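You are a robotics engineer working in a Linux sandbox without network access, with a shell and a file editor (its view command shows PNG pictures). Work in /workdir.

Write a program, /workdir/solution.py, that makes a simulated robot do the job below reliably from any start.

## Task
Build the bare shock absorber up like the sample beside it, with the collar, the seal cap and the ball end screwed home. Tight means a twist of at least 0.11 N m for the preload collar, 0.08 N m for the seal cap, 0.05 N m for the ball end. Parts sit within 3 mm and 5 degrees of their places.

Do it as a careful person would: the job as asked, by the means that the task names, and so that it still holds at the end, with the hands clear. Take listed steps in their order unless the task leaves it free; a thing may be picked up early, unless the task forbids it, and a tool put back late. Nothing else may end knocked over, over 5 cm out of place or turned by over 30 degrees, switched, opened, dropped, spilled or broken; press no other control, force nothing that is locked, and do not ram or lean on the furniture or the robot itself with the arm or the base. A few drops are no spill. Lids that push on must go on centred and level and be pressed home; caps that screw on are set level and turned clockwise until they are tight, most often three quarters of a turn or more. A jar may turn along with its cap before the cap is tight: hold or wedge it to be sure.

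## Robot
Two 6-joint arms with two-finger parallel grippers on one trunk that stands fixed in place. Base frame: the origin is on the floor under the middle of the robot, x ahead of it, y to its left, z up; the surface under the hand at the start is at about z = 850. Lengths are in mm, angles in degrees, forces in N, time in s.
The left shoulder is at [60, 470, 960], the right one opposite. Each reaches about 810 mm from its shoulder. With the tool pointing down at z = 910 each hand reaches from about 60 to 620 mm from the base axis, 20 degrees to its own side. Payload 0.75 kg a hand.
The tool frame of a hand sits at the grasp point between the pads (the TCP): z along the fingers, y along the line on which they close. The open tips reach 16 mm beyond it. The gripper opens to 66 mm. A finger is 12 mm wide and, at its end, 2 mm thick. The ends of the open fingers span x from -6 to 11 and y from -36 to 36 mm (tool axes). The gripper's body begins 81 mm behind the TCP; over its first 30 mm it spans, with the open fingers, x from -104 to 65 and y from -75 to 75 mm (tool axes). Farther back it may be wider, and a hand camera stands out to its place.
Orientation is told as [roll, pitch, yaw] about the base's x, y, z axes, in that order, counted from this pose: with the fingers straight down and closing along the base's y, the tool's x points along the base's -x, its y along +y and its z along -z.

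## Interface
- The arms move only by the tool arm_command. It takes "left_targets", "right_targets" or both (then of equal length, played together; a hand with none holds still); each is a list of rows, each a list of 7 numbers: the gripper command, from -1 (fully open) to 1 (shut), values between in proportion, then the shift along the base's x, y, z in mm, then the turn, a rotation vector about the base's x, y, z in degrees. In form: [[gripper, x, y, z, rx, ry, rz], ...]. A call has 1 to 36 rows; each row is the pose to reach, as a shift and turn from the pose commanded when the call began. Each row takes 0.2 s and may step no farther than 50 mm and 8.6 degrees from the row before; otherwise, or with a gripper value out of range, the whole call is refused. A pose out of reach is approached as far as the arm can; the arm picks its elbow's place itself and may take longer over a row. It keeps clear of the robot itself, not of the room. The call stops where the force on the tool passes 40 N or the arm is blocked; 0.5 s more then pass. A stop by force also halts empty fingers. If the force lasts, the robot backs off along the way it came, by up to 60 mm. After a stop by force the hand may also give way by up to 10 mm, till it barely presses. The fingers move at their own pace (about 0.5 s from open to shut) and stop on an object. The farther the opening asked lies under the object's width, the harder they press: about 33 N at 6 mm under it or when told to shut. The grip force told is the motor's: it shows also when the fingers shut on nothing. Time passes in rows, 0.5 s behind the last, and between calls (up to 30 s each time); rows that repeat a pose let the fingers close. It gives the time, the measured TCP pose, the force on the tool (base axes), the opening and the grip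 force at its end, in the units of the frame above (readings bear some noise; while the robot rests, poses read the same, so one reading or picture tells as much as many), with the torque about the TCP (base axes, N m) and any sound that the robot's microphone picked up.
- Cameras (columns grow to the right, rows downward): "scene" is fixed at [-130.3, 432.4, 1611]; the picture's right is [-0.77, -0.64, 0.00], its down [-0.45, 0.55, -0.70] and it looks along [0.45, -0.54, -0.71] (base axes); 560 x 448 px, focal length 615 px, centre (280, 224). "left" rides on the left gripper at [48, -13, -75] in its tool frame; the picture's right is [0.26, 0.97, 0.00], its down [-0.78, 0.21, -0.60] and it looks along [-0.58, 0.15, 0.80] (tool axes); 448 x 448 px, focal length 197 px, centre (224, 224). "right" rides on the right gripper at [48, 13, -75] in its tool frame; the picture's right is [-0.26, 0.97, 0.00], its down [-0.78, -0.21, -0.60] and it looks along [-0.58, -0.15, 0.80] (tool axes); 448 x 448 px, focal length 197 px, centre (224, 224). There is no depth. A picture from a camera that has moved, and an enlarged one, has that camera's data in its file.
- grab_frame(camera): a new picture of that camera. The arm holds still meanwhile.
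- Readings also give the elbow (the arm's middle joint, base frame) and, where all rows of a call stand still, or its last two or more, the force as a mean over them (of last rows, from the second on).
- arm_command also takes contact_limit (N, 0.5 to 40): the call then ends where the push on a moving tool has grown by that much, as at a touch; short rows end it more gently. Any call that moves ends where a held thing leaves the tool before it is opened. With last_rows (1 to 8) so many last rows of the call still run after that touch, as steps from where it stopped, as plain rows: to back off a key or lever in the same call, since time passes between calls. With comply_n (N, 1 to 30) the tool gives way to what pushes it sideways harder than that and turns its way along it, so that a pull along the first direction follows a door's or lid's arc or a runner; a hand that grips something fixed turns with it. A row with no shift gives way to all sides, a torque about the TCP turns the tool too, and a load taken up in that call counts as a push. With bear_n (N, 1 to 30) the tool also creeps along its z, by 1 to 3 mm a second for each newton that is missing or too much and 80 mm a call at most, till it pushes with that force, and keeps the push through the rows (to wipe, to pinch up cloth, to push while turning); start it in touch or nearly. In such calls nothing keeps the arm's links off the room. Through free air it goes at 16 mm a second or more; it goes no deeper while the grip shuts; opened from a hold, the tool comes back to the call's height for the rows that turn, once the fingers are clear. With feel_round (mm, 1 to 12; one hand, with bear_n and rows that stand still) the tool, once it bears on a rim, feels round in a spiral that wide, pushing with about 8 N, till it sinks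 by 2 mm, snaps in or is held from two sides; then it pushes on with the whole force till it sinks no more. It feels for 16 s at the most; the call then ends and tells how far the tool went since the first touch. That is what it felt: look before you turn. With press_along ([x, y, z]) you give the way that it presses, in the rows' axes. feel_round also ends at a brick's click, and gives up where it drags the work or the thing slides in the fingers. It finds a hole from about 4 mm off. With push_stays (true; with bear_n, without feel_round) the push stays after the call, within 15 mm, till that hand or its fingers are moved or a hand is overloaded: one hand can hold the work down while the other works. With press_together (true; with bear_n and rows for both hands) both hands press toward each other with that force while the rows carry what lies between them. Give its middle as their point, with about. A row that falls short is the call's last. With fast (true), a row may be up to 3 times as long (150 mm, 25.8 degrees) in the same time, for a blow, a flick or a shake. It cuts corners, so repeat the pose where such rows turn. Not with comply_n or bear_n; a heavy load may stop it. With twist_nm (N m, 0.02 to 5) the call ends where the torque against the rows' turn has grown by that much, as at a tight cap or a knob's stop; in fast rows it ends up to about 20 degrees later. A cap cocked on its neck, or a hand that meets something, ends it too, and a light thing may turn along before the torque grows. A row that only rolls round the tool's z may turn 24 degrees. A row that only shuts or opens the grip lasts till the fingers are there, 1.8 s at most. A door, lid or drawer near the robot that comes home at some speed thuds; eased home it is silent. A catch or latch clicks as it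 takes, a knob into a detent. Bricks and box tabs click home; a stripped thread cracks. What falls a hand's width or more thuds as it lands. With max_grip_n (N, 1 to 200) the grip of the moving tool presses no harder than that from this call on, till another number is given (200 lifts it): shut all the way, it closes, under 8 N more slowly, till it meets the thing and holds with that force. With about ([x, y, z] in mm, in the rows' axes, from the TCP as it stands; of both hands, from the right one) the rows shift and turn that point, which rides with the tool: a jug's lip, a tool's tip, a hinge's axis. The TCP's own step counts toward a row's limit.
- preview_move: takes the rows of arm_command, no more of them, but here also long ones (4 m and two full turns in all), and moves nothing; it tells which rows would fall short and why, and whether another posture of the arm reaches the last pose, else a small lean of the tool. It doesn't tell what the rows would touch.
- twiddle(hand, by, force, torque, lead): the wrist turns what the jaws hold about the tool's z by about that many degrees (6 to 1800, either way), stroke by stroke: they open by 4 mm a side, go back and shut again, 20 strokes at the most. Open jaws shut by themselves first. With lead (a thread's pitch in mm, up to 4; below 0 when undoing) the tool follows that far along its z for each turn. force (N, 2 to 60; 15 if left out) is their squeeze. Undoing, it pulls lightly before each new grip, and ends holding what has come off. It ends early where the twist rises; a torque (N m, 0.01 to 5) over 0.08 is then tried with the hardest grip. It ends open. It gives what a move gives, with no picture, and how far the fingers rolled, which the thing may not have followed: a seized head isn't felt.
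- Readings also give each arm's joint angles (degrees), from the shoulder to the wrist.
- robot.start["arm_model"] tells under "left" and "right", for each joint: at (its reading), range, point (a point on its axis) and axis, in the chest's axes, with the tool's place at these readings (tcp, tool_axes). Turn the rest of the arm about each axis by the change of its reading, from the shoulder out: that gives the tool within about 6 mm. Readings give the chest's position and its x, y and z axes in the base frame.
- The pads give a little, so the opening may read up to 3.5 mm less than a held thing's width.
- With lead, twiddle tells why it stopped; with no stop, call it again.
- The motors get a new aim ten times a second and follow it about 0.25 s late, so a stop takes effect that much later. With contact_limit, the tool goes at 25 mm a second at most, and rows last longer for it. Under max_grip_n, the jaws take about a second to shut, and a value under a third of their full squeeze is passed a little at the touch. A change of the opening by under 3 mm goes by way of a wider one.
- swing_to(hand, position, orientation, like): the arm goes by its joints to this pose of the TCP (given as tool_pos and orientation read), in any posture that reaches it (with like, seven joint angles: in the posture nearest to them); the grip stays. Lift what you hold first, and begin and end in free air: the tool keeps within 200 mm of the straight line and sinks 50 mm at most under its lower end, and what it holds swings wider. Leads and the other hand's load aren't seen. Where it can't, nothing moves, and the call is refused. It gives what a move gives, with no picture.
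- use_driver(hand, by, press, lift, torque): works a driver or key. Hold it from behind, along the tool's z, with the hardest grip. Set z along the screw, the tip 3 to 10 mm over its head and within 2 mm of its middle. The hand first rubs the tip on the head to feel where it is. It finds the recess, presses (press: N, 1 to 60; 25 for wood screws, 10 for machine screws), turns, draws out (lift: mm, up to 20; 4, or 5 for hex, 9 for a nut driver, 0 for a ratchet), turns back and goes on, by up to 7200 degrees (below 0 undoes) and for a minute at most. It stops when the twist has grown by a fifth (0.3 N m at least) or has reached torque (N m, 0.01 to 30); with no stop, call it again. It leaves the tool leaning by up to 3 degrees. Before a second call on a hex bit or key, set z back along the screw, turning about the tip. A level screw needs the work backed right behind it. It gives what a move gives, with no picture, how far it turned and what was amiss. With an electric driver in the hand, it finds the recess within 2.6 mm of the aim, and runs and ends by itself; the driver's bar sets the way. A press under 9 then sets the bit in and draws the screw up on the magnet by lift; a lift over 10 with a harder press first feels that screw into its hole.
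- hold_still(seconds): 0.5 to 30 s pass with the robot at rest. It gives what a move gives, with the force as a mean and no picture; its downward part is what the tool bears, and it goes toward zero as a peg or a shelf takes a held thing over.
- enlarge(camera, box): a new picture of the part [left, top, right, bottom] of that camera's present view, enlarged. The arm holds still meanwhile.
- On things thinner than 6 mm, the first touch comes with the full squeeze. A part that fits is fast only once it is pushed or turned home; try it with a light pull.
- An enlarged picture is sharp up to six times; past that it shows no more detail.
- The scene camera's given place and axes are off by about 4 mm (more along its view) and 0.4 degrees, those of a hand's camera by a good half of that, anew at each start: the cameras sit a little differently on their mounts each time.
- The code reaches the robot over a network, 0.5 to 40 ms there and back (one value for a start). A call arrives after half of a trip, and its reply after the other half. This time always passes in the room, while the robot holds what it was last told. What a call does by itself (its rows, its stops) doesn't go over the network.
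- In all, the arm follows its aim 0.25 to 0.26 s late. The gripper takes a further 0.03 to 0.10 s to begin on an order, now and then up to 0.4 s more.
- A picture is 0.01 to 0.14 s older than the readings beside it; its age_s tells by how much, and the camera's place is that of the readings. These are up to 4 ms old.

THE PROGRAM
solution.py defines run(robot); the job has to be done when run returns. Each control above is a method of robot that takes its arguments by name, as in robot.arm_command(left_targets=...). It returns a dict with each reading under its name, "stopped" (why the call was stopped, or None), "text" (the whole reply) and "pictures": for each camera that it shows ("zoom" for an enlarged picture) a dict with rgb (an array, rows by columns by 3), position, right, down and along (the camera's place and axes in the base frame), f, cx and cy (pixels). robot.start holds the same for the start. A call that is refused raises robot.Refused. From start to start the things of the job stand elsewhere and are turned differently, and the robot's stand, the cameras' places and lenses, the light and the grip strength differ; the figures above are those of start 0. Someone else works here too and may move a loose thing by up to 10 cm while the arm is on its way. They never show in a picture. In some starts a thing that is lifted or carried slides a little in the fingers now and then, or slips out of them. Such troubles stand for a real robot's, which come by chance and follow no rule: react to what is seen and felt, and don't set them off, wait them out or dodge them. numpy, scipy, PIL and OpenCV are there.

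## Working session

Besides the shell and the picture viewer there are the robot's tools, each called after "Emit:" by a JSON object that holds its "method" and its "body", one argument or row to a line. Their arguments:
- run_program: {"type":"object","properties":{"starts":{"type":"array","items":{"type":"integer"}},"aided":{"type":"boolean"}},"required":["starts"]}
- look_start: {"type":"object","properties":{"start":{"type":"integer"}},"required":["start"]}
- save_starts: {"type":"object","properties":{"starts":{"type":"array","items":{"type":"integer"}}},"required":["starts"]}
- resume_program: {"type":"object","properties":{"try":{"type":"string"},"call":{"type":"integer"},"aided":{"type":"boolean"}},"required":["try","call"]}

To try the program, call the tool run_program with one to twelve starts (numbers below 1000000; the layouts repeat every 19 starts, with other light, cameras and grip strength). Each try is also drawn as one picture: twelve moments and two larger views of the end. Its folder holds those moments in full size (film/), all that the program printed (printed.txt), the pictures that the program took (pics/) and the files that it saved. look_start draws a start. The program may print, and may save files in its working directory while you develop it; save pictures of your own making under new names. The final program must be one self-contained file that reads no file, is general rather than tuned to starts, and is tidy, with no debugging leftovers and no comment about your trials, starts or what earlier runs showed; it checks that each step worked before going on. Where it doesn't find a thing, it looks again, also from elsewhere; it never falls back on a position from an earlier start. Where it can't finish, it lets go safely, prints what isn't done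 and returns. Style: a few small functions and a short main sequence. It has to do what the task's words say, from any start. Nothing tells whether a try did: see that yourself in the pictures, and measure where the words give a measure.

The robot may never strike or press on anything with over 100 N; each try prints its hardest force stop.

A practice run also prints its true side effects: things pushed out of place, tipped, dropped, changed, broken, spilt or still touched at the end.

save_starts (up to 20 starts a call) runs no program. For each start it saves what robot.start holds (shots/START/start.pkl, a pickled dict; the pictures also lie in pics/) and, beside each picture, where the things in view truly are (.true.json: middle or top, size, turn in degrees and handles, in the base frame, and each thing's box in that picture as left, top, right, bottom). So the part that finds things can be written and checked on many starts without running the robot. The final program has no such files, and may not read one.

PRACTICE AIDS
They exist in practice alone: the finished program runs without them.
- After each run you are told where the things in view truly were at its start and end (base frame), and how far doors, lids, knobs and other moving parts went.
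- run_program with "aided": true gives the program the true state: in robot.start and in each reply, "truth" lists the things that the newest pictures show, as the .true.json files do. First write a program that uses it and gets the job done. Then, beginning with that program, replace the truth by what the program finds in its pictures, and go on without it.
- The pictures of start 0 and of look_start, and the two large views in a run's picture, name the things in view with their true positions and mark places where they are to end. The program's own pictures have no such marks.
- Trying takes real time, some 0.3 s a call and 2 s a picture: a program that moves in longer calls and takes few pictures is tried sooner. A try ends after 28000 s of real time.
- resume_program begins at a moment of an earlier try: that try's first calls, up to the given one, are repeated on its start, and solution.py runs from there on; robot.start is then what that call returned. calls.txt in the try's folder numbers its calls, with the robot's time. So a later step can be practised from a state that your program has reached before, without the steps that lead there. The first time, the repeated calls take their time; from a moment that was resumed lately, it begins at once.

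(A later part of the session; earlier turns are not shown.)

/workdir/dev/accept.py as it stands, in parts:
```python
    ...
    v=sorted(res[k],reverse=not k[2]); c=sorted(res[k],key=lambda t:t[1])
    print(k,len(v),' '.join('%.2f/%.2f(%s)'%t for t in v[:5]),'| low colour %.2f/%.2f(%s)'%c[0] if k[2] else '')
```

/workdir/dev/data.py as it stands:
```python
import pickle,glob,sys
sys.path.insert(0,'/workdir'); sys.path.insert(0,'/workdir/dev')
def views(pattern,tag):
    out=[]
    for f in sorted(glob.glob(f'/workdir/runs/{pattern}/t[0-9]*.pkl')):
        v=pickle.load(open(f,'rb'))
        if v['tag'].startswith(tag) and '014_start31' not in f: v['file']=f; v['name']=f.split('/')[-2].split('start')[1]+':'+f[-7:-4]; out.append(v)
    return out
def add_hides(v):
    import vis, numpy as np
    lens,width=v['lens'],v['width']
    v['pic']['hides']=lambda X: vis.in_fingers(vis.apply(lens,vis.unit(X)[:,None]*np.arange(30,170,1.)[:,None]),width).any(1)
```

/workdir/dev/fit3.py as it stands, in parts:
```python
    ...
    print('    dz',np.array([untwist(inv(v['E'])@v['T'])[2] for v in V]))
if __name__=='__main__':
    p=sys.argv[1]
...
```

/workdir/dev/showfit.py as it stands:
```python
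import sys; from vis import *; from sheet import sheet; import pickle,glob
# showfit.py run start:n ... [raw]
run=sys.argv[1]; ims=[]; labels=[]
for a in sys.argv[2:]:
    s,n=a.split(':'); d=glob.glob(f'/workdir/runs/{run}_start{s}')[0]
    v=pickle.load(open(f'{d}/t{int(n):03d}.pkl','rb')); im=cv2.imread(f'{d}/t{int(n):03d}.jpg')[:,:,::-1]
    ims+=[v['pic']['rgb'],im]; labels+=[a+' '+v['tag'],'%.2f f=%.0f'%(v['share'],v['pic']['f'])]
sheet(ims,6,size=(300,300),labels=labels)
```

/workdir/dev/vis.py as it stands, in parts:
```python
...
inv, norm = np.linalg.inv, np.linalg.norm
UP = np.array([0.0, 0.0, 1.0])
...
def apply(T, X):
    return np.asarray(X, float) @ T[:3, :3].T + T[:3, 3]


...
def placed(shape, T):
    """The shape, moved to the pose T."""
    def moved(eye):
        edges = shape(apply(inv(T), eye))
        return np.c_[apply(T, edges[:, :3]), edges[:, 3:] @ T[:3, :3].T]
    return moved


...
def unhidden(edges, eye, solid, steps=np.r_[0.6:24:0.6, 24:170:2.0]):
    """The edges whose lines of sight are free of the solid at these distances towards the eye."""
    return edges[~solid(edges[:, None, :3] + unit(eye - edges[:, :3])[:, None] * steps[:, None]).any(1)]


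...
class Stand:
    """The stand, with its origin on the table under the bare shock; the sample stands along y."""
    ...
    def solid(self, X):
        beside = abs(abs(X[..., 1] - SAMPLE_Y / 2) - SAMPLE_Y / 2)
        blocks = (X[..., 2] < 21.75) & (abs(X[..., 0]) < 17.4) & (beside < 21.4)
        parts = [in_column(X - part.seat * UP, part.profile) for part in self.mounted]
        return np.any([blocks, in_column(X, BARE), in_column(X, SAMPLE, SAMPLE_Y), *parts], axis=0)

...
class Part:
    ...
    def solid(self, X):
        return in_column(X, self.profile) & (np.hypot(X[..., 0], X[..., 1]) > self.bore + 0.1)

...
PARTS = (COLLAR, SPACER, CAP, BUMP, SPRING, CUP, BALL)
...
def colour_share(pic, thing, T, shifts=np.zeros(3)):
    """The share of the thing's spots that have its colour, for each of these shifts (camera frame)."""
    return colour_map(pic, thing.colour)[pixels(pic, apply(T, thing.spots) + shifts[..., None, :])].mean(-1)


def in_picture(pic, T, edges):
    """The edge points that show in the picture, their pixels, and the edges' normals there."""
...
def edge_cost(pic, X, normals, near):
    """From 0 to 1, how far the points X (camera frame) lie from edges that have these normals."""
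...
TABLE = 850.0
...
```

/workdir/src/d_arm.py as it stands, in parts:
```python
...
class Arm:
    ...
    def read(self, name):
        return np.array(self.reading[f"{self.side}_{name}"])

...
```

View /workdir/dev/v.png

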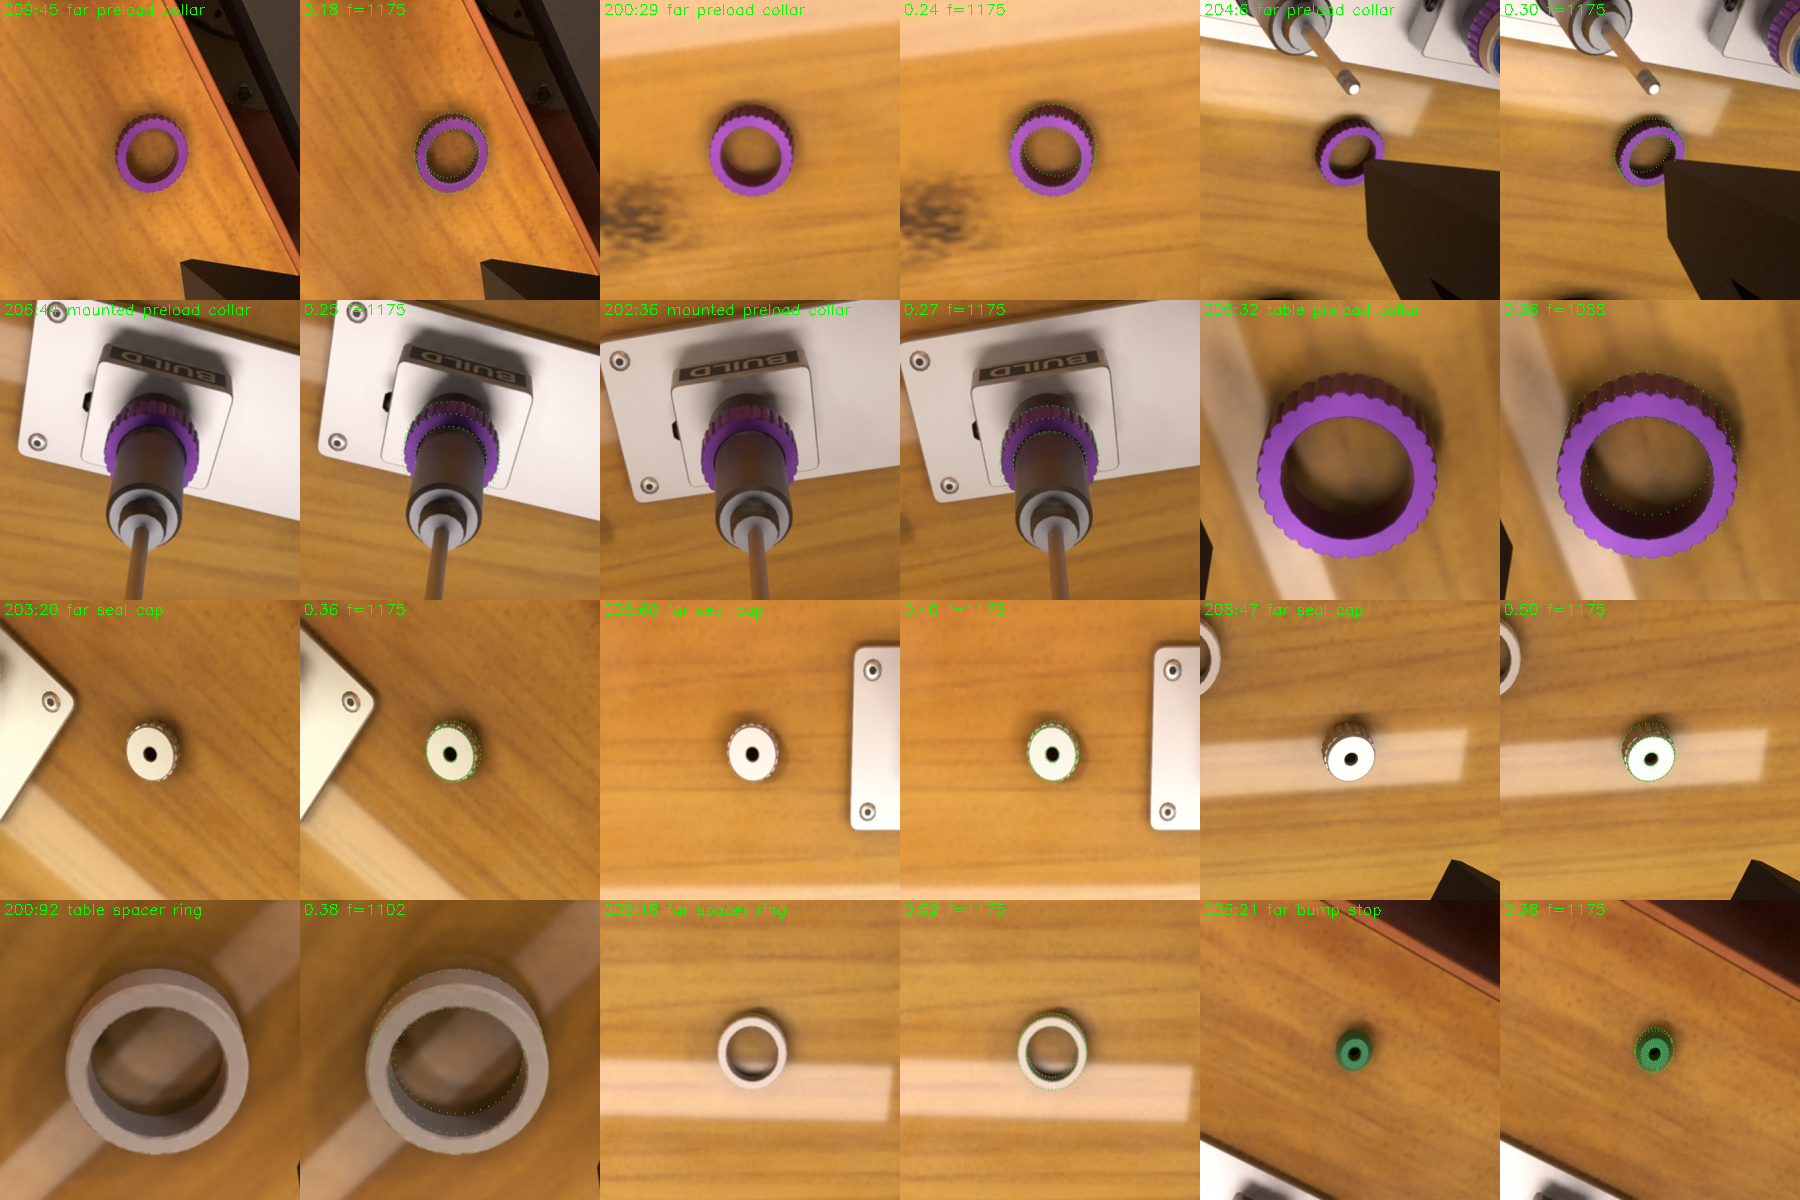

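```bash
cd /workdir/dev; cat > scores.py <<'E'
from vis import *; from data import *; import collections
np.set_printoptions(precision=2,suppress=True,linewidth=250)
NAMES={p.name:p for p in PARTS}
def setup(v):
    kind,name=v['tag'].split(' ',1); part=NAMES[name]; add_hides(v); cam=v['tool']@v['lens']
    S=v['stand']; off=S[:2,3]-np.array([min((325,375,425),key=lambda x:abs(x-S[0,3])),min((130,80,30,-20,-120,-270),key=lambda y:abs(y-S[1,3]))])
    shape=part.shape
    if kind=='held': shape=placed(part.shape,v['spin'])
    if kind=='mounted':
        m=Stand(); m.mounted=[NAMES[n] for n in v['mounted']]; z=(cam@v['guesses'][0])[2,3]-TABLE
        shape=lambda eye:unhidden(part.shape(eye),eye,lambda X:m.solid(X+z*UP))
    t=v['truth'].get(name); X=(cam@v['T'])[:3,3]
    true=t is not None and norm(X[:2]-off-t['centre'][:2])<7 and abs(X[2]+part.height/2-t['centre'][2])<6
    return kind,part,shape,true,cam,off
def load(pat):
    return [v for v in views(pat,'') if v['tag'].split(' ')[0] in('far','table','held','mounted')]
def report(res):
    for name in NAMES:
        T=sorted((s,k+n) for nm,k,t,s,n in res if nm==name and t); F=sorted(((s,k+n) for nm,k,t,s,n in res if nm==name and not t),reverse=True)
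        print(f'  {name:15s} true',' '.join('%.2f(%s)'%x for x in T[:3]),' | false',' '.join('%.2f(%s)'%x for x in F[:3]))
def agreement(pic,shape,T,tol,least,ratio):
    edges=shape(inv(T)[:3,3]); X,uv,n=in_picture(pic,T,edges)
    if len(X)<10: return 0
    reach=max(1.5,tol*pic['f']/np.median(apply(T,X)[:,2]))
    s=np.linspace(-reach,reach,9)
    P=(uv[:,None]+s[:,None]*n[:,None]-0.5).astype(np.float32)
    if 'g' not in pic:
        b=cv2.GaussianBlur(np.log(pic['rgb'].astype(np.float32)+20),(0,0),1.3); pic['g']=[cv2.Sobel(b,-1,*d,scale=1/8) for d in((1,0),(0,1))]
    gx,gy=(cv2.remap(g,P,None,cv2.INTER_LINEAR) for g in pic['g'])
    across=norm(gx*n[:,None,:1]+gy*n[:,None,1:],axis=2); along=norm(-gx*n[:,None,1:]+gy*n[:,None,:1],axis=2)
    ok=((across>least)&(across>ratio*along)).any(1)
    return ok.sum()/max(len(X),0.7*len(edges))
if __name__=='__main__':
    V=load(sys.argv[1]); res=collections.defaultdict(list)
    for v in V:
        kind,part,shape,true,cam,off=setup(v); pic=v['pic']; T=v['T']; col=colour_share(pic,part,T)>0.4
        edges=shape(inv(T)[:3,3]); X,uv,n=in_picture(pic,T,edges); sc={'old':v['share']}
        if len(X)>=10:
            px=pic['f']/np.median(apply(T,X)[:,2])
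            for tol in(.6,1.): sc['canny%.1f'%tol]=(1-edge_cost(pic,apply(T,X),n,max(2.5,tol*px)))*len(X)/max(len(X),.7*len(edges))
            for a in((.3,.03,2),(.3,.02,3),(.3,.05,2)): sc[str(a)]=agreement(pic,shape,T,*a)
        for k,s in sc.items():
            if true or col: res[k].append((part.name,kind[0],true,s,v['name']))
    for k in res: print(k); report(res[k])
E
python3 scores.py '019*'
```

```text
bash:  5546 Killed                     python3 scores.py '019*'
```

```bash
cd /workdir/dev; free -m | head -2; python3 - <<'E'
s=open('data.py').read()
s=s.replace('''def views(pattern,tag):
    out=[]
''','''def views(pattern,tag): return list(stream(pattern,tag))
def stream(pattern,tag):
''').replace("out.append(v)\n    return out","yield v")
open('data.py','w').write(s)
s=open('scores.py').read()
s=s.replace("[v for v in views(pat,'') if v['tag'].split(' ')[0] in('far','table','held','mounted')]","stream(pat,('far','table','held','mounted'))")
open('scores.py','w').write(s)
E
time python3 scores.py '019*'
```

```text
               total        used        free      shared  buff/cache   available
Mem:            3984         251        3830          13          54        3733
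old
  preload collar  true 0.18(f209:045) 0.20(f209:043) 0.22(f209:023)  | false 
  spacer ring     true 0.38(t200:092) 0.39(t200:062) 0.39(t200:076)  | false 0.18(f206:019)
  seal cap        true 0.36(f203:020) 0.37(f202:025) 0.38(f203:010)  | false 0.43(f205:009) 0.42(f200:019) 0.41(f205:063)
  bump stop       true 0.38(f206:021) 0.39(f206:014) 0.40(f206:024)  | false 
  shock spring    true 0.39(f204:007) 0.46(f206:029) 0.47(f206:007)  | false 
  spring cup      true 0.62(f206:008) 0.63(f200:014) 0.79(f206:030)  | false 0.39(f208:028) 0.35(f208:023) 0.32(f207:092)
  ball end        true 0.63(h201:105) 0.63(f205:011) 0.65(h201:103)  | false 0.49(f201:024) 0.45(f201:069) 0.44(f207:068)
canny0.6
  preload collar  true 0.33(f209:017) 0.37(f209:040) 0.38(m200:058)  | false 
  spacer ring     true 0.61(t200:084) 0.63(t200:094) 0.63(t200:100)  | false 0.25(f206:019)
  seal cap        true 0.47(f200:027) 0.53(f203:010) 0.53(f205:008)  | false 0.58(f200:024) 0.57(f200:019) 0.47(f205:021)
  bump stop       true 0.57(f206:024) 0.59(f206:014) 0.62(f200:009)  | false 
  shock spring    true 0.54(f204:007) 0.55(h201:087) 0.57(h207:098)  | false 
  spring cup      true 0.74(f207:103) 0.78(f201:090) 0.79(f206:030)  | false 0.32(f208:028) 0.31(f208:023) 0.25(f207:092)
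  ball end        true 0.65(h201:105) 0.65(h201:104) 0.66(h201:103)  | false 0.41(f207:102) 0.41(f203:026) 0.40(f207:068)
canny1.0
  preload collar  true 0.47(f209:017) 0.53(f206:006) 0.54(f209:023)  | false 
  spacer ring     true 0.68(f209:007) 0.75(f206:018) 0.75(f203:007)  | false 0.30(f206:019)
  seal cap        true 0.63(f200:027) 0.66(f202:025) 0.67(f202:015)  | false 0.72(f200:024) 0.71(f200:019) 0.56(f205:021)
  bump stop       true 0.69(f206:024) 0.71(f206:014) 0.71(f202:012)  | false 
  shock spring    true 0.65(h201:087) 0.66(h201:085) 0.66(h207:098)  | false 
  spring cup      true 0.84(f207:103) 0.86(f206:030) 0.86(f206:008)  | false 0.38(f208:028) 0.35(f208:023) 0.30(f207:092)
  ball end        true 0.68(h201:105) 0.68(h201:104) 0.68(h201:103)  | false 0.47(f203:025) 0.47(f203:026) 0.47(f207:068)
(0.3, 0.03, 2)
  preload collar  true 0.78(h207:036) 0.80(h207:037) 0.80(h209:030)  | false 
  spacer ring     true 0.86(h208:052) 0.87(h208:053) 0.88(h207:049)  | false 0.56(f206:019)
  seal cap        true 0.91(f206:027) 0.91(f205:020) 0.91(f205:064)  | false 0.95(f200:019) 0.91(f200:024) 0.86(f205:065)
  bump stop       true 0.90(m207:090) 0.90(h201:075) 0.90(h201:076)  | false 
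  shock spring    true 0.77(h207:095) 0.79(h201:086) 0.79(h207:097)  | false 
  spring cup      true 0.97(h201:094) 0.98(h207:109) 0.98(h201:096)  | false 0.77(f208:028) 0.73(f208:023) 0.71(f207:092)
  ball end        true 0.66(h201:102) 0.66(h201:104) 0.67(h201:103)  | false 0.77(f201:061) 0.75(f207:068) 0.66(f203:026)
(0.3, 0.02, 3)
  preload collar  true 0.70(h207:037) 0.71(h209:030) 0.72(m202:036)  | false 
  spacer ring     true 0.88(h201:043) 0.88(h208:052) 0.88(h205:054)  | false 0.53(f206:019)
  seal cap        true 0.85(f206:027) 0.86(f203:010) 0.89(f205:060)  | false 0.92(f200:019) 0.89(f200:024) 0.84(f205:065)
  bump stop       true 0.85(f208:011) 0.87(f208:058) 0.87(f208:081)  | false 
  shock spring    true 0.72(f209:037) 0.73(h201:087) 0.73(h207:097)  | false 
  spring cup      true 0.93(h201:094) 0.94(h207:109) 0.95(h201:096)  | false 0.71(f208:028) 0.66(f208:023) 0.62(f207:092)
  ball end        true 0.63(h201:104) 0.65(h201:105) 0.66(h201:102)  | false 0.67(f201:061) 0.63(f206:016) 0.62(f203:025)
(0.3, 0.05, 2)
  preload collar  true 0.78(h207:036) 0.79(h208:039) 0.79(h203:031)  | false 
  spacer ring     true 0.82(h207:050) 0.82(h205:054) 0.83(h207:049)  | false 0.54(f206:019)
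  seal cap        true 0.80(f200:027) 0.84(f208:100) 0.86(f208:069)  | false 0.95(f200:019) 0.90(f200:024) 0.86(f205:065)
  bump stop       true 0.88(h201:076) 0.88(h201:077) 0.88(h201:078)  | false 
  shock spring    true 0.75(h207:095) 0.75(h207:097) 0.76(h201:086)  | false 
  spring cup      true 0.91(h201:096) 0.92(h201:094) 0.93(h201:093)  | false 0.77(f208:028) 0.71(f208:023) 0.68(f207:092)
  ball end        true 0.66(h201:102) 0.66(h201:104) 0.67(h201:103)  | false 0.76(f201:061) 0.72(f207:068) 0.63(f200:031)
real	0m42.683s
user	0m37.338s
sys	0m4.823s
```

```bash
cd /workdir/dev; python3 showfit.py 019 200:19 200:24 205:65 205:21 205:9 201:61 207:68 203:26 208:28 206:19 200:27 201:102
```

```text
(no output)
```

View /workdir/dev/v.png

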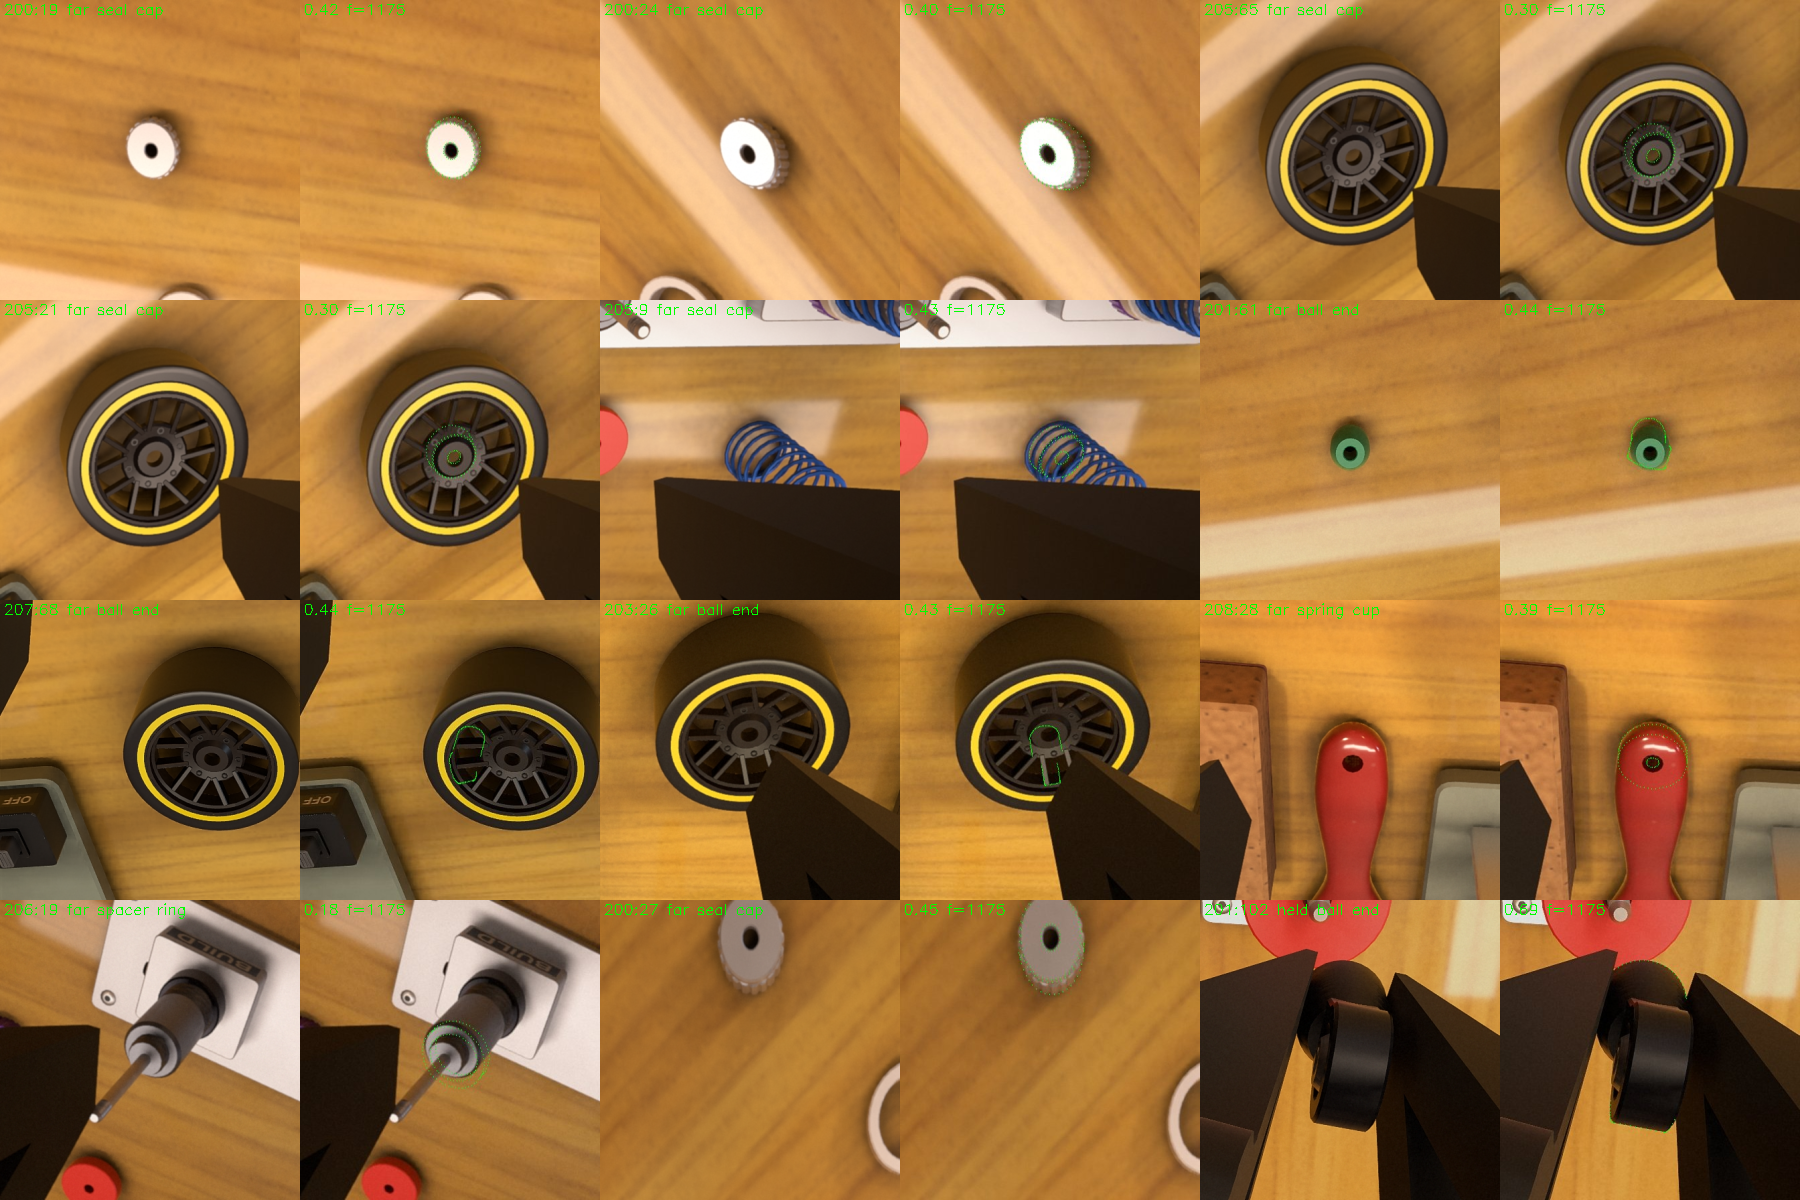

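```bash
cd /workdir/runs; grep -h "call .*arm_command" 019*/log.txt | cut -c1-200 | head; grep -vE "likely|far |colour.*NO" 019_start209/log.txt | sed -n '/PUT ON/,/INSPECT/p' | cut -c1-190 | head -60
```

```text
 158.8 PUT ON preload collar call 86
 162.0  [27] stand share 0.91 off [ 0.23  0.28  0.57  0.02  0.02 -0.  ] doubt [4.  4.  4.  0.8 0.8 0.8]
 162.0  [28] held preload collar share 0.58 off [ 0.9  -0.1  -1.04 -0.12  0.83  0.  ] doubt [1.5  0.7  1.5  1.5  2.   0.03]
 162.0     colour 0.81 ok [ 320.42   17.69 1017.23] spin 59 true [327.0, 30.0, 1022.0] yaw -155.0 tilt 4 age 0
 162.0  [29] held preload collar share 0.60 off [ 1.03 -0.14 -1.21 -0.24  0.72  0.  ] doubt [ 4.    1.    4.    2.   10.    0.03]
 162.0     colour 0.81 ok [ 320.53   17.8  1017.07] spin 59 true [327.0, 30.0, 1022.0] yaw -155.0 tilt 4 age 0
 162.0     grip [ 1.2  -0.1  21.63] [ -8.87   0.2  -56.61] r tips [  2.41   0.68 170.93] tilt 11.6 F [ -8. -12.  -5.] w 27.3 g 32.3 part [  2.26   0.22 167.23]
 165.9  [30] held preload collar share 0.48 off [-0.07  0.01  0.09  0.41 -0.06 -0.  ] doubt [1.5  0.7  1.5  1.5  2.   0.03]
 165.9     colour 0.88 ok [317.69  17.19 928.91] spin 60 true [324.0, 29.0, 934.0] yaw -154.0 tilt 0 age 0
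 165.9  [31] held preload collar share 0.51 off [-0.01 -0.02 -0.01  0.62 -0.25 -0.  ] doubt [ 4.    1.    4.    2.   10.    0.03]
 165.9     colour 0.88 ok [317.75  17.23 928.81] spin 60 true [324.0, 29.0, 934.0] yaw -154.0 tilt 0 age 0
 165.9     grip [ 1.26 -0.09 21.53] [ -8.81  -0.21 -56.62] r tips [-0.15  0.42 82.48] tilt 8.1 F [ 5. 11.  2.] w 27.3 g 33.3 part [-0.47 -0.28 78.91]
 178.0   settled [ 0.02  0.28 -0.73]
 180.6   touch to 66.6 r tips [ 0.6   1.07 73.63] tilt 9.4 F [2. 2. 1.] w 27.3 g 33.0 part [ 0.33  0.44 70.04]
 181.9   touch to 53.4 r tips [ 0.49  1.26 63.44] tilt 9.7 F [1. 3. 1.] w 27.3 g 32.6 part [ 0.24  0.63 59.85]
 184.1   touch to 47.4 r tips [ 0.28  1.61 57.34] tilt 9.7 F [0. 1. 2.] w 27.3 g 32.9 part [ 0.04  0.99 53.75]
 184.1 TROUBLE in put_on : the preload collar does not go down
 185.0   open 0 r tips [ 0.28  1.6  57.15] tilt 9.7 F [1. 2. 3.] w 27.3 g 33.0 part [ 0.03  0.98 53.55]
 185.0 PUT ON preload collar call 109
 187.2  [32] stand share 0.88 off [-0.07  0.07 -0.34 -0.01  0.05 -0.07] doubt [4.  4.  4.  0.8 0.8 0.8]
 187.2  [33] held preload collar share 0.58 off [-0.01 -0.01 -0.12  0.04  1.35 -0.  ] doubt [1.5  0.7  1.5  1.5  2.   0.03]
 187.2     colour 0.81 ok [ 317.82   17.05 1022.19] spin 60 true [324.0, 29.0, 1027.0] yaw -154.0 tilt 3 age 0
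 187.2  [34] held preload collar share 0.59 off [ 0.05 -0.04 -0.22 -0.04  1.33 -0.  ] doubt [ 4.    1.    4.    2.   10.    0.03]
 187.2     colour 0.81 ok [ 317.88   17.1  1022.1 ] spin 60 true [324.0, 29.0, 1027.0] yaw -154.0 tilt 3 age 0
 187.2     grip [ 1.29 -0.1  21.65] [-10.14  -0.25 -56.39] r tips [ -0.19   0.03 175.94] tilt 12.9 F [ 7. 14.  5.] w 27.3 g 33.3 part [ -0.34  -0.42 172.19]
 191.4  [35] held preload collar share 0.55 off [-0.   -0.01  0.    0.06  0.05 -0.  ] doubt [1.5  0.7  1.5  1.5  2.   0.03]
 191.4     colour 0.81 ok [318.01  16.45 935.37] spin 60 true [324.0, 28.0, 940.0] yaw -154.0 tilt 1 age 0
 191.4  [36] held preload collar share 0.55 off [ 0.02 -0.02 -0.03 -0.01  0.03 -0.  ] doubt [ 4.    1.    4.    2.   10.    0.03]
 191.4     colour 0.75 ok [318.02  16.47 935.34] spin 60 true [324.0, 28.0, 940.0] yaw -154.0 tilt 1 age 0
 191.4     grip [ 1.29 -0.12 21.64] [-10.2   -0.31 -56.38] r tips [ 0.08 -0.4  89.08] tilt 10.0 F [3. 5. 2.] w 27.3 g 33.4 part [-0.15 -1.03 85.37]
 195.1   settled [0.33 0.02 0.62]
 197.5   touch to 66.6 r tips [ 0.44  1.16 73.82] tilt 10.7 F [2. 4. 2.] w 27.3 g 33.0 part [ 0.24  0.57 70.1 ]
 198.8   touch to 53.4 r tips [ 0.43  1.28 62.13] tilt 11.1 F [-1. -1.  1.] w 27.3 g 33.8 part [ 0.24  0.71 58.41]
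 200.8   touch to 47.4 r tips [ 0.67  1.34 57.75] tilt 11.2 F [2. 3. 2.] w 27.3 g 32.2 part [ 0.49  0.77 54.02]
 200.8 TROUBLE in put_on : the preload collar does not go down
 201.7   open 0 r tips [ 0.7   1.34 57.45] tilt 11.3 F [2. 4. 2.] w 27.3 g 32.7 part [ 0.52  0.77 53.72]
 201.7 PUT DOWN preload collar
 207.5   settled [ 0.39 -0.38 -0.22]
 208.6   touch to -0.5 r tips [-91.56 -80.37   3.31] tilt 9.9 F [-2. -0.  8.] w 27.2 g 32.9 part [-91.66 -81.04  -0.4 ]
 210.7   open 42 r tips [-90.55 -79.26   3.52] tilt 10.3 F [1. 2. 0.] w 42.1 g 0.1 part [-90.63 -79.91  -0.19]
 210.7 TAKE preload collar call 128
 210.7 GRASP preload collar left yaw -70 lean -0 direct True
 221.4   open 66 l tips [-123.99  -63.08  196.35] tilt 6.0 F [-3. 13. -6.] w 65.9 g 0.0
 221.4 SCAN left [228. -62. 850.]
 221.4     colour 0.97 ok [335.64 -76.73 849.83] spin 107 true [343.0, -65.0, 882.0] yaw 111.0 tilt 0 age 0
 221.4     colour 0.83 ok [228.87  28.67 850.09] spin 87 true [236.0, 40.0, 864.0] yaw -93.0 tilt 0 age 0
 221.4 TROUBLE in take : the preload collar is no longer where it was
 221.4 INSPECT preload collar
```

```bash
cd /workdir/runs; grep -B7 -A1 "does not go" 019_start207/log.txt | grep -E "grip|settled|touch|TROUB|colour" | cut -c1-190; grep -hE "GAP" 019*/log.txt | cut -c1-100
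```

```text
 152.2     colour 0.75 ok [372.76 -21.04 932.73] spin 60 true [371.0, -19.0, 939.0] yaw -59.0 tilt 1 age 0
 152.2     colour 0.81 ok [372.78 -21.01 932.66] spin 60 true [371.0, -19.0, 936.0] yaw -59.0 tilt 1 age 0
 152.2     grip [-0.96 -0.29 18.88] [  0.72  -0.69 -57.29] r tips [-3.86  0.55 83.53] tilt 1.2 F [1. 1. 3.] w 27.0 g 32.7 part [-3.1   1.19 82.73]
 167.4   settled [-0.4  -0.28  0.07]
 169.8   touch to 66.6 r tips [-0.5   2.24 78.8 ] tilt 1.2 F [ 5.  8. 10.] w 27.0 g 32.8 part [ 0.27  2.89 78.03]
 169.8 TROUBLE in put_on : the preload collar does not go on
 400.9     colour 0.81 ok [372.6  -24.58 932.27] spin -50 true [372.0, -22.0, 936.0] yaw 40.0 tilt 1 age 0
 400.9     colour 0.75 ok [372.63 -24.6  932.22] spin -50 true [372.0, -22.0, 936.0] yaw 40.0 tilt 1 age 0
 400.9     grip [ 2.27 -0.04 20.93] [ -7.64   0.3  -56.79] l tips [-2.05 -3.79 85.37] tilt 7.4 F [-0. -1.  3.] w 26.3 g 32.8 part [-3.27 -2.35 82.27]
 406.1   settled [0.41 0.17 1.11]
 408.4   touch to 66.6 l tips [ 0.77 -1.21 79.75] tilt 8.3 F [ 6. -9.  2.] w 26.3 g 33.2 part [-0.44  0.17 76.62]
 408.4 TROUBLE in put_on : the spacer ring does not go on
 878.0     colour 0.81 ok [372.37 -26.29 984.36] spin -61 true [372.0, -24.0, 990.0] yaw -46.0 tilt 2 age 0
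 878.0     colour 0.81 ok [372.38 -26.31 984.33] spin -61 true [372.0, -24.0, 990.0] yaw -46.0 tilt 2 age 0
 878.0     grip [ 4.82 -0.17 22.2 ] [-15.82   0.13 -55.07] l tips [ -1.61  -7.15 139.54] tilt 14.7 F [  8. -13.   4.] w 26.8 g 32.7 part [ -3.5   -4.06 134.36]
 901.9   settled [ 0.41 -1.4   1.98]
 904.3   touch to 120.9 l tips [  2.84  -2.23 138.76] tilt 17.4 F [-5.  6. -0.] w 26.8 g 32.8 part [  1.     0.6  133.41]
 904.3 TROUBLE in put_on : the spring cup does not go on
 151.5 GAP preload collar None true [503.0, 46.0, 854.0] yaw 107.0 tilt 0 age 0
 167.5 GAP preload collar None true [503.0, 46.0, 854.0] yaw 107.0 tilt 0 age 0
 215.5 GAP preload collar 4.1 true [375.0, 80.0, 892.0] yaw -114.0 tilt 0 age 0
 336.2 GAP preload collar 1.4 true [375.0, 80.0, 889.0] yaw -114.0 tilt 0 age 0
 184.3 GAP preload collar 3.6 true [325.0, 30.0, 892.0] yaw 127.0 tilt 0 age 0
 305.4 GAP preload collar 1.0 true [325.0, 30.0, 889.0] yaw 127.0 tilt 0 age 0
 353.7 GAP spacer ring -0.1 true [325.0, 30.0, 897.0] yaw 108.0 tilt 0 age 0
 404.7 GAP seal cap 2.6 true [325.0, 30.0, 939.0] yaw -32.0 tilt 0 age 0
 529.6 GAP seal cap -0.3 true [325.0, 30.0, 936.0] yaw -32.0 tilt 0 age 0
 603.5 GAP bump stop -0.1 true [325.0, 30.0, 947.0] yaw -145.0 tilt 0 age 0
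 667.6 GAP shock spring -0.0 true [324.0, 30.0, 934.0] yaw -102.0 tilt 0 age 0
 715.3 GAP spring cup -0.0 true [325.0, 30.0, 968.0] yaw 69.0 tilt 0 age 0
 757.7 GAP ball end 3.1 true [325.0, 30.0, 991.0] yaw -99.0 tilt 0 age 0
 960.9 GAP ball end 0.2 true [325.0, 30.0, 988.0] yaw 141.0 tilt 0 age 0
 204.4 GAP preload collar None true [425.0, 130.0, 892.0] yaw -174.0 tilt 0 age 0
 181.9 GAP preload collar None true [425.0, 130.0, 892.0] yaw 159.0 tilt 0 age 0
 132.2 GAP preload collar None true [375.0, -20.0, 892.0] yaw -167.0 tilt 0 age 0
 170.6 GAP preload collar 4.0 true [325.0, -270.0, 892.0] yaw 47.0 tilt 0 age 0
 310.4 GAP preload collar 1.3 true [325.0, -270.0, 889.0] yaw 31.0 tilt 0 age 0
 381.4 GAP spacer ring -0.4 true [325.0, -270.0, 897.0] yaw 88.0 tilt 0 age 0
 384.4 GAP seal cap None true [327.0, -352.0, 856.0] yaw 68.0 tilt 0 age 0
 196.8 GAP preload collar 3.6 true [375.0, -20.0, 892.0] yaw 95.0 tilt 0 age 0
 367.3 GAP preload collar None true [375.0, -20.0, 889.0] yaw 95.0 tilt 0 age 0
 373.7 GAP preload collar None true [375.0, -20.0, 889.0] yaw 95.0 tilt 0 age 0
 197.7 GAP preload collar 2.9 true [375.0, -20.0, 892.0] yaw -61.0 tilt 0 age 0
 371.3 GAP preload collar 0.8 true [375.0, -20.0, 889.0] yaw -75.0 tilt 0 age 0
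 454.8 GAP spacer ring -0.2 true [375.0, -20.0, 897.0] yaw 40.0 tilt 0 age 0
 479.2 GAP seal cap None true [476.0, 92.0, 856.0] yaw -174.0 tilt 0 age 0
 584.4 GAP seal cap 2.4 true [375.0, -20.0, 939.0] yaw -135.0 tilt 0 age 0
 720.7 GAP seal cap -0.5 true [375.0, -20.0, 936.0] yaw -168.0 tilt 0 age 0
 768.8 GAP bump stop -0.2 true [375.0, -20.0, 947.0] yaw 116.0 tilt 0 age 0
 843.2 GAP shock spring 0.7 true [375.0, -20.0, 934.0] yaw -146.0 tilt 0 age 0
 928.8 GAP spring cup -0.0 true [375.0, -20.0, 968.0] yaw -45.0 tilt 0 age 0
 984.0 GAP ball end 2.9 true [375.0, -20.0, 991.0] yaw -169.0 tilt 0 age 0
1282.4 GAP ball end -0.2 true [375.0, -20.0, 988.0] yaw 88.0 tilt 0 age 0
 227.7 GAP preload collar 4.0 true [375.0, 130.0, 892.0] yaw -76.0 tilt 0 age 0
 362.3 GAP preload collar 1.2 true [375.0, 130.0, 889.0] yaw -91.0 tilt 0 age 0
 404.6 GAP spacer ring -0.2 true [375.0, 130.0, 897.0] yaw 175.0 tilt 0 age 0
 416.8 GAP seal cap None true [349.0, 350.0, 856.0] yaw 126.0 tilt 0 age 0
 497.3 GAP seal cap None true [349.0, 350.0, 856.0] yaw 126.0 tilt 0 age 0
 527.8 GAP seal cap None true [349.0, 350.0, 856.0] yaw 126.0 tilt 0 age 0
 559.1 GAP seal cap None true [349.0, 350.0, 856.0] yaw 126.0 tilt 0 age 0
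 101.2 GAP preload collar None true [333.0, -165.0, 854.0] yaw -164.0 tilt 0 age 0
 234.5 GAP preload collar None true [234.0, -52.0, 854.0] yaw -143.0 tilt 0 age 0
```

```bash
cd /workdir/dev; cat > fric.py <<'E'
import pickle,sys,glob,numpy as np
np.set_printoptions(precision=2,suppress=True,linewidth=220,floatmode='fixed',sign=' ')
for d in sorted(glob.glob('../runs/'+sys.argv[1])):
    P=pickle.load(open(d+'/plays.pkl','rb'))
    for side in('left','right'):
        S=[p for p in P if p['side']==side and not p['touching']]
        if len(S)<40: continue
        F=[];R=[];F2=[]
        for j in range(6):
            A=[];y=[]
            for p in S:
                if abs(p['want'][j]-p['before'][j])>.8 and abs(p['q'][j]-p['prev'][j])>.1 and np.sign(p['want'][j]-p['prev'][j])==np.sign(p['want'][j]-p['before'][j]):
                    J=p['J']; A.append([np.sign(p['want'][j]-p['prev'][j]),1,J[2,j],J[2,2] if j==1 else 0,J[2,4]]); y.append(p['cmd'][j]-p['q'][j])
            A,y=np.array(A),np.array(y); x=np.linalg.lstsq(A,y,rcond=None)[0]; F.append(x[0]); R.append(np.std(y-A@x))
        n=[sum(p['settle']==i for p in S) for i in {p['settle'] for p in S if p['settle']}]
        print(d[-3:],side[0],len(S),'F',np.array(F),'res',np.array(R),'settle its mean %.1f max %d'%(np.mean(n),max(n)))
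E
python3 fric.py '019*'
```

```text
200 l 130 F [ 0.16  0.45  0.42  0.39  0.13  0.31] res [ 0.19  0.20  0.42  0.02  0.22  0.16] settle its mean 2.6 max 5
201 l 241 F [ 0.23  0.60  0.43  0.05  0.19  0.20] res [ 0.23  0.40  0.70  0.20  0.41  0.30] settle its mean 4.9 max 25
202 l 46 F [ 0.18  0.53  0.37  0.11 -0.00  0.30] res [ 0.26  0.49  0.84  0.00  0.42  0.26] settle its mean 2.5 max 3
203 l 45 F [ 0.25  0.53  0.49  0.27  0.02  0.24] res [ 0.23  0.28  0.47  0.00  0.31  0.27] settle its mean 3.5 max 4
204 l 46 F [ 0.19  0.35  0.47  0.11 -0.01  0.21] res [ 0.21  0.30  0.53  0.00  0.39  0.18] settle its mean 10.0 max 11
205 r 110 F [ 0.20  0.43  0.56 -0.88  0.08  0.19] res [ 0.20  0.37  0.59  0.00  0.26  0.28] settle its mean 3.9 max 9
206 r 111 F [ 0.17  0.49  0.34 -0.12  0.05  0.31] res [ 0.19  0.26  0.41  0.00  0.38  0.24] settle its mean 5.9 max 14
207 l 123 F [ 0.12  0.69  0.55  0.17  0.19  0.30] res [ 0.35  0.37  0.74  0.12  0.44  0.39] settle its mean 9.0 max 25
207 r 341 F [ 0.20  0.59  0.50  0.07  0.03  0.33] res [ 0.28  0.34  0.72  0.07  0.40  0.28] settle its mean 8.1 max 25
208 l 127 F [ 0.12  0.43  0.43  1.05  0.11  0.24] res [ 0.29  0.38  0.65  0.00  0.33  0.36] settle its mean 4.2 max 12
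numpy/_core/fromnumeric.py:3860: RuntimeWarning: Mean of empty slice.
  return _methods._mean(a, axis=axis, dtype=dtype,
numpy/_core/_methods.py:144: RuntimeWarning: invalid value encountered in scalar divide
  ret = ret.dtype.type(ret / rcount)
Traceback (most recent call last):
  File "/workdir/dev/fric.py", line 16, in <module>
    print(d[-3:],side[0],len(S),'F',np.array(F),'res',np.array(R),'settle its mean %.1f max %d'%(np.mean(n),max(n)))
                                                                                                            ~~~^^^
ValueError: max() iterable argument is empty
```

```bash
cd /workdir/dev; cat > settles4.py <<'E'
import pickle,sys,glob,numpy as np
np.set_printoptions(precision=2,suppress=True,linewidth=220,floatmode='fixed',sign=' ')
P=pickle.load(open(glob.glob('../runs/'+sys.argv[1])[0]+'/plays.pkl','rb'))
ids=sorted({p['settle'] for p in P if p['settle']})
print([(i,sum(p['settle']==i for p in P)) for i in ids])
for i in map(int,sys.argv[2:]):
    S=[p for p in P if p['settle']==i]; print('settle',i,S[0]['side'],S[0]['clock'],S[0]['q'])
    for p in S[:16]: print('  want',(p['want']-p['before'])[1:5],'dcmd',(p['cmd']-p['cmd0'])[1:5],'dq',(p['q']-p['before'])[1:5],'cmd-q',(p['cmd']-p['q'])[1:5])
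E
python3 settles4.py '019_start207'
```

```text
[(1, 11), (2, 16), (3, 11), (5, 3), (6, 14), (7, 7), (8, 6), (9, 6), (10, 6), (11, 8), (12, 8), (13, 1), (14, 3), (15, 5), (16, 25), (17, 7), (18, 2), (19, 4), (20, 13), (21, 1), (22, 1), (23, 6), (24, 1), (25, 4), (26, 3), (27, 8), (28, 6), (29, 19), (30, 1), (31, 25), (32, 4), (33, 6), (34, 20), (35, 3), (36, 2), (37, 16), (40, 1), (41, 9), (44, 5), (47, 25), (48, 14), (49, 10)]
```

```bash
cd /workdir/dev; python3 settles4.py '019_start207' 2 31 | tail -34
```

```text
settle 2 right 153.7 [56.26 44.30 43.58 -1.62 92.18  1.00]
  want [ 0.00  0.00 -0.85 -0.19] dcmd [ 0.04 -0.28 -1.01 -0.19] dq [ 0.26  0.01 -0.61 -0.16] cmd-q [-0.65 -0.12 -0.10 -0.33]
  want [ 0.00 -0.45 -0.44  0.34] dcmd [ 0.15 -1.26 -0.44  0.54] dq [ 0.02  0.01 -0.67 -0.10] cmd-q [-0.52 -1.39  0.14  0.31]
  want [ 0.00 -0.50  0.04  0.48] dcmd [ 0.09 -0.50  0.04  0.48] dq [-0.05  0.02 -0.01  0.06] cmd-q [-0.38 -1.91  0.19  0.74]
  want [ 0.00 -0.41 -0.39  0.34] dcmd [ 0.02 -0.41 -0.55  0.34] dq [ 0.05 -0.32 -0.01  0.46] cmd-q [-0.41 -2.01 -0.35  0.63]
  want [ 0.00  0.00 -0.32 -0.21] dcmd [ 0.03  0.28 -0.32 -0.30] dq [ 0.31 -0.72 -0.59  0.27] cmd-q [-0.68 -1.01 -0.09  0.05]
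  want [ 0.00  0.00  0.16  0.14] dcmd [ 0.17 -0.22  0.16  0.34] dq [ 0.03 -0.06 -0.01 -0.22] cmd-q [-0.55 -1.17  0.08  0.61]
  want [ 0.00  0.00  0.00  0.41] dcmd [ 0.10 -0.14  0.00  0.41] dq [ 0.02  0.01  0.10  0.19] cmd-q [-0.47 -1.33 -0.02  0.84]
  want [ 0.00  0.00 -0.12  0.21] dcmd [ 0.06 -0.07 -0.18  0.21] dq [-0.00  0.03 -0.11  0.04] cmd-q [-0.40 -1.42 -0.09  1.02]
  want [ 0.00  0.00  0.00  0.15] dcmd [ 0.03 -0.02  0.00  0.15] dq [ 0.25 -0.55  0.01  1.38] cmd-q [-0.63 -0.89 -0.10 -0.22]
  want [ 0.00  0.00  0.00 -0.77] dcmd [ 0.14 -0.28  0.00 -0.77] dq [ 0.06 -0.15 -0.01 -1.09] cmd-q [-0.55 -1.02 -0.09  0.10]
  want [ 0.00  0.00  0.00  0.45] dcmd [ 0.10 -0.21  0.00  0.45] dq [ 0.04  0.21  0.01 -0.31] cmd-q [-0.49 -1.44 -0.10  0.86]
  want [ 0.00 -0.26 -0.02  0.80] dcmd [ 0.07 -0.81 -0.02  0.80] dq [-0.05  0.11  0.01  0.34] cmd-q [-0.37 -2.36 -0.12  1.32]
  want [ 0.00 -0.28 -0.07  0.38] dcmd [ 0.01 -0.28 -0.07  0.38] dq [ 0.01 -0.58 -0.09  0.92] cmd-q [-0.36 -2.06 -0.09  0.79]
  want [ 0.00  0.29 -0.01 -0.52] dcmd [ 0.01  1.09 -0.01 -0.52] dq [ 0.01  0.40 -0.23 -0.21] cmd-q [-0.36 -1.37  0.13  0.48]
  want [ 0.00  0.00  0.00 -0.41] dcmd [ 0.01 -0.22  0.00 -0.41] dq [ 0.13 -0.36  0.32 -0.17] cmd-q [-0.48 -1.23 -0.20  0.24]
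  want [ 0.00  0.00 -0.54  0.00] dcmd [ 0.07 -0.28 -0.54  0.00] dq [ 0.03 -0.01 -0.60 -0.03] cmd-q [-0.44 -1.49 -0.14  0.27]
settle 31 left 879.6 [55.79 35.24 49.07  4.90 78.55 -2.80]
  want [-2.08  3.44  0.12 -2.70] dcmd [-2.08  3.44  0.12 -2.70] dq [-2.60  4.67  0.09 -3.63] cmd-q [-1.72 -0.08  0.11 -0.71]
  want [ 0.00 -0.26 -0.05  0.03] dcmd [ 0.02 -0.26 -0.21  0.03] dq [-0.07  0.01 -0.11 -0.10] cmd-q [-1.63 -0.36  0.00 -0.58]
  want [ 0.00  0.00  0.10 -0.11] dcmd [-0.03  0.27  0.21 -0.31] dq [-0.03  0.07 -0.01 -0.21] cmd-q [-1.63 -0.15  0.22 -0.67]
  want [ 0.00  0.00  0.14  0.00] dcmd [-0.03  0.17  0.14  0.00] dq [-0.03  0.03  0.30  0.35] cmd-q [-1.63 -0.01  0.06 -1.02]
  want [ 0.00  0.00 -0.13 -0.34] dcmd [-0.03  0.10 -0.14 -0.34] dq [ 0.01  0.10 -0.09 -0.70] cmd-q [-1.67 -0.02  0.02 -0.65]
  want [ 0.00  0.00 -0.09  0.28] dcmd [-0.01  0.10 -0.09  0.28] dq [-0.08  0.63  0.00 -0.28] cmd-q [-1.59 -0.54 -0.07 -0.09]
  want [ 0.00 -0.73 -0.12  0.65] dcmd [-0.04 -0.73 -0.12  0.65] dq [-0.26 -0.02 -0.08  0.82] cmd-q [-1.37 -1.26 -0.11 -0.26]
  want [ 0.00 -0.22  0.10 -0.64] dcmd [-0.15 -0.22  0.26 -0.67] dq [ 0.01 -0.60  0.39 -0.31] cmd-q [-1.54 -0.87 -0.24 -0.62]
  want [ 0.00  0.37 -0.21 -0.32] dcmd [-0.07  1.09 -0.21 -0.32] dq [-0.27  1.07 -0.59 -0.95] cmd-q [-1.34 -0.85  0.14  0.01]
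  want [ 0.00  0.00  0.33  0.00] dcmd [-0.17  0.07  0.33 -0.00] dq [-0.01 -0.02  0.09  0.08] cmd-q [-1.50 -0.75  0.38 -0.07]
  want [ 0.00  0.00  0.29  0.00] dcmd [-0.09  0.02  0.29  0.00] dq [-0.24  0.13  0.50 -0.04] cmd-q [-1.35 -0.86  0.17 -0.03]
  want [ 0.00  0.00 -0.18 -0.18] dcmd [-0.17  0.08 -0.18 -0.34] dq [-0.03  0.01 -0.00  0.18] cmd-q [-1.49 -0.80 -0.01 -0.55]
  want [ 0.00  0.00 -0.19 -0.37] dcmd [-0.10  0.05 -0.19 -0.37] dq [-0.23 -0.03 -0.20 -0.42] cmd-q [-1.36 -0.72 -0.00 -0.50]
  want [ 0.00  0.71 -0.02 -0.57] dcmd [-0.16  1.27 -0.02 -0.62] dq [-0.51  1.39 -0.01 -0.70] cmd-q [-1.00 -0.83 -0.01 -0.41]
  want [ 0.00  0.00  0.00 -0.54] dcmd [-0.27  0.06  0.00 -0.67] dq [-0.02  0.06  0.00 -0.63] cmd-q [-1.26 -0.84 -0.02 -0.46]
  want [ 0.00  0.29  0.01 -0.23] dcmd [-0.15  0.96  0.01 -0.32] dq [ 0.00  0.87 -0.01 -0.83] cmd-q [-1.41 -0.74 -0.00  0.05]
```

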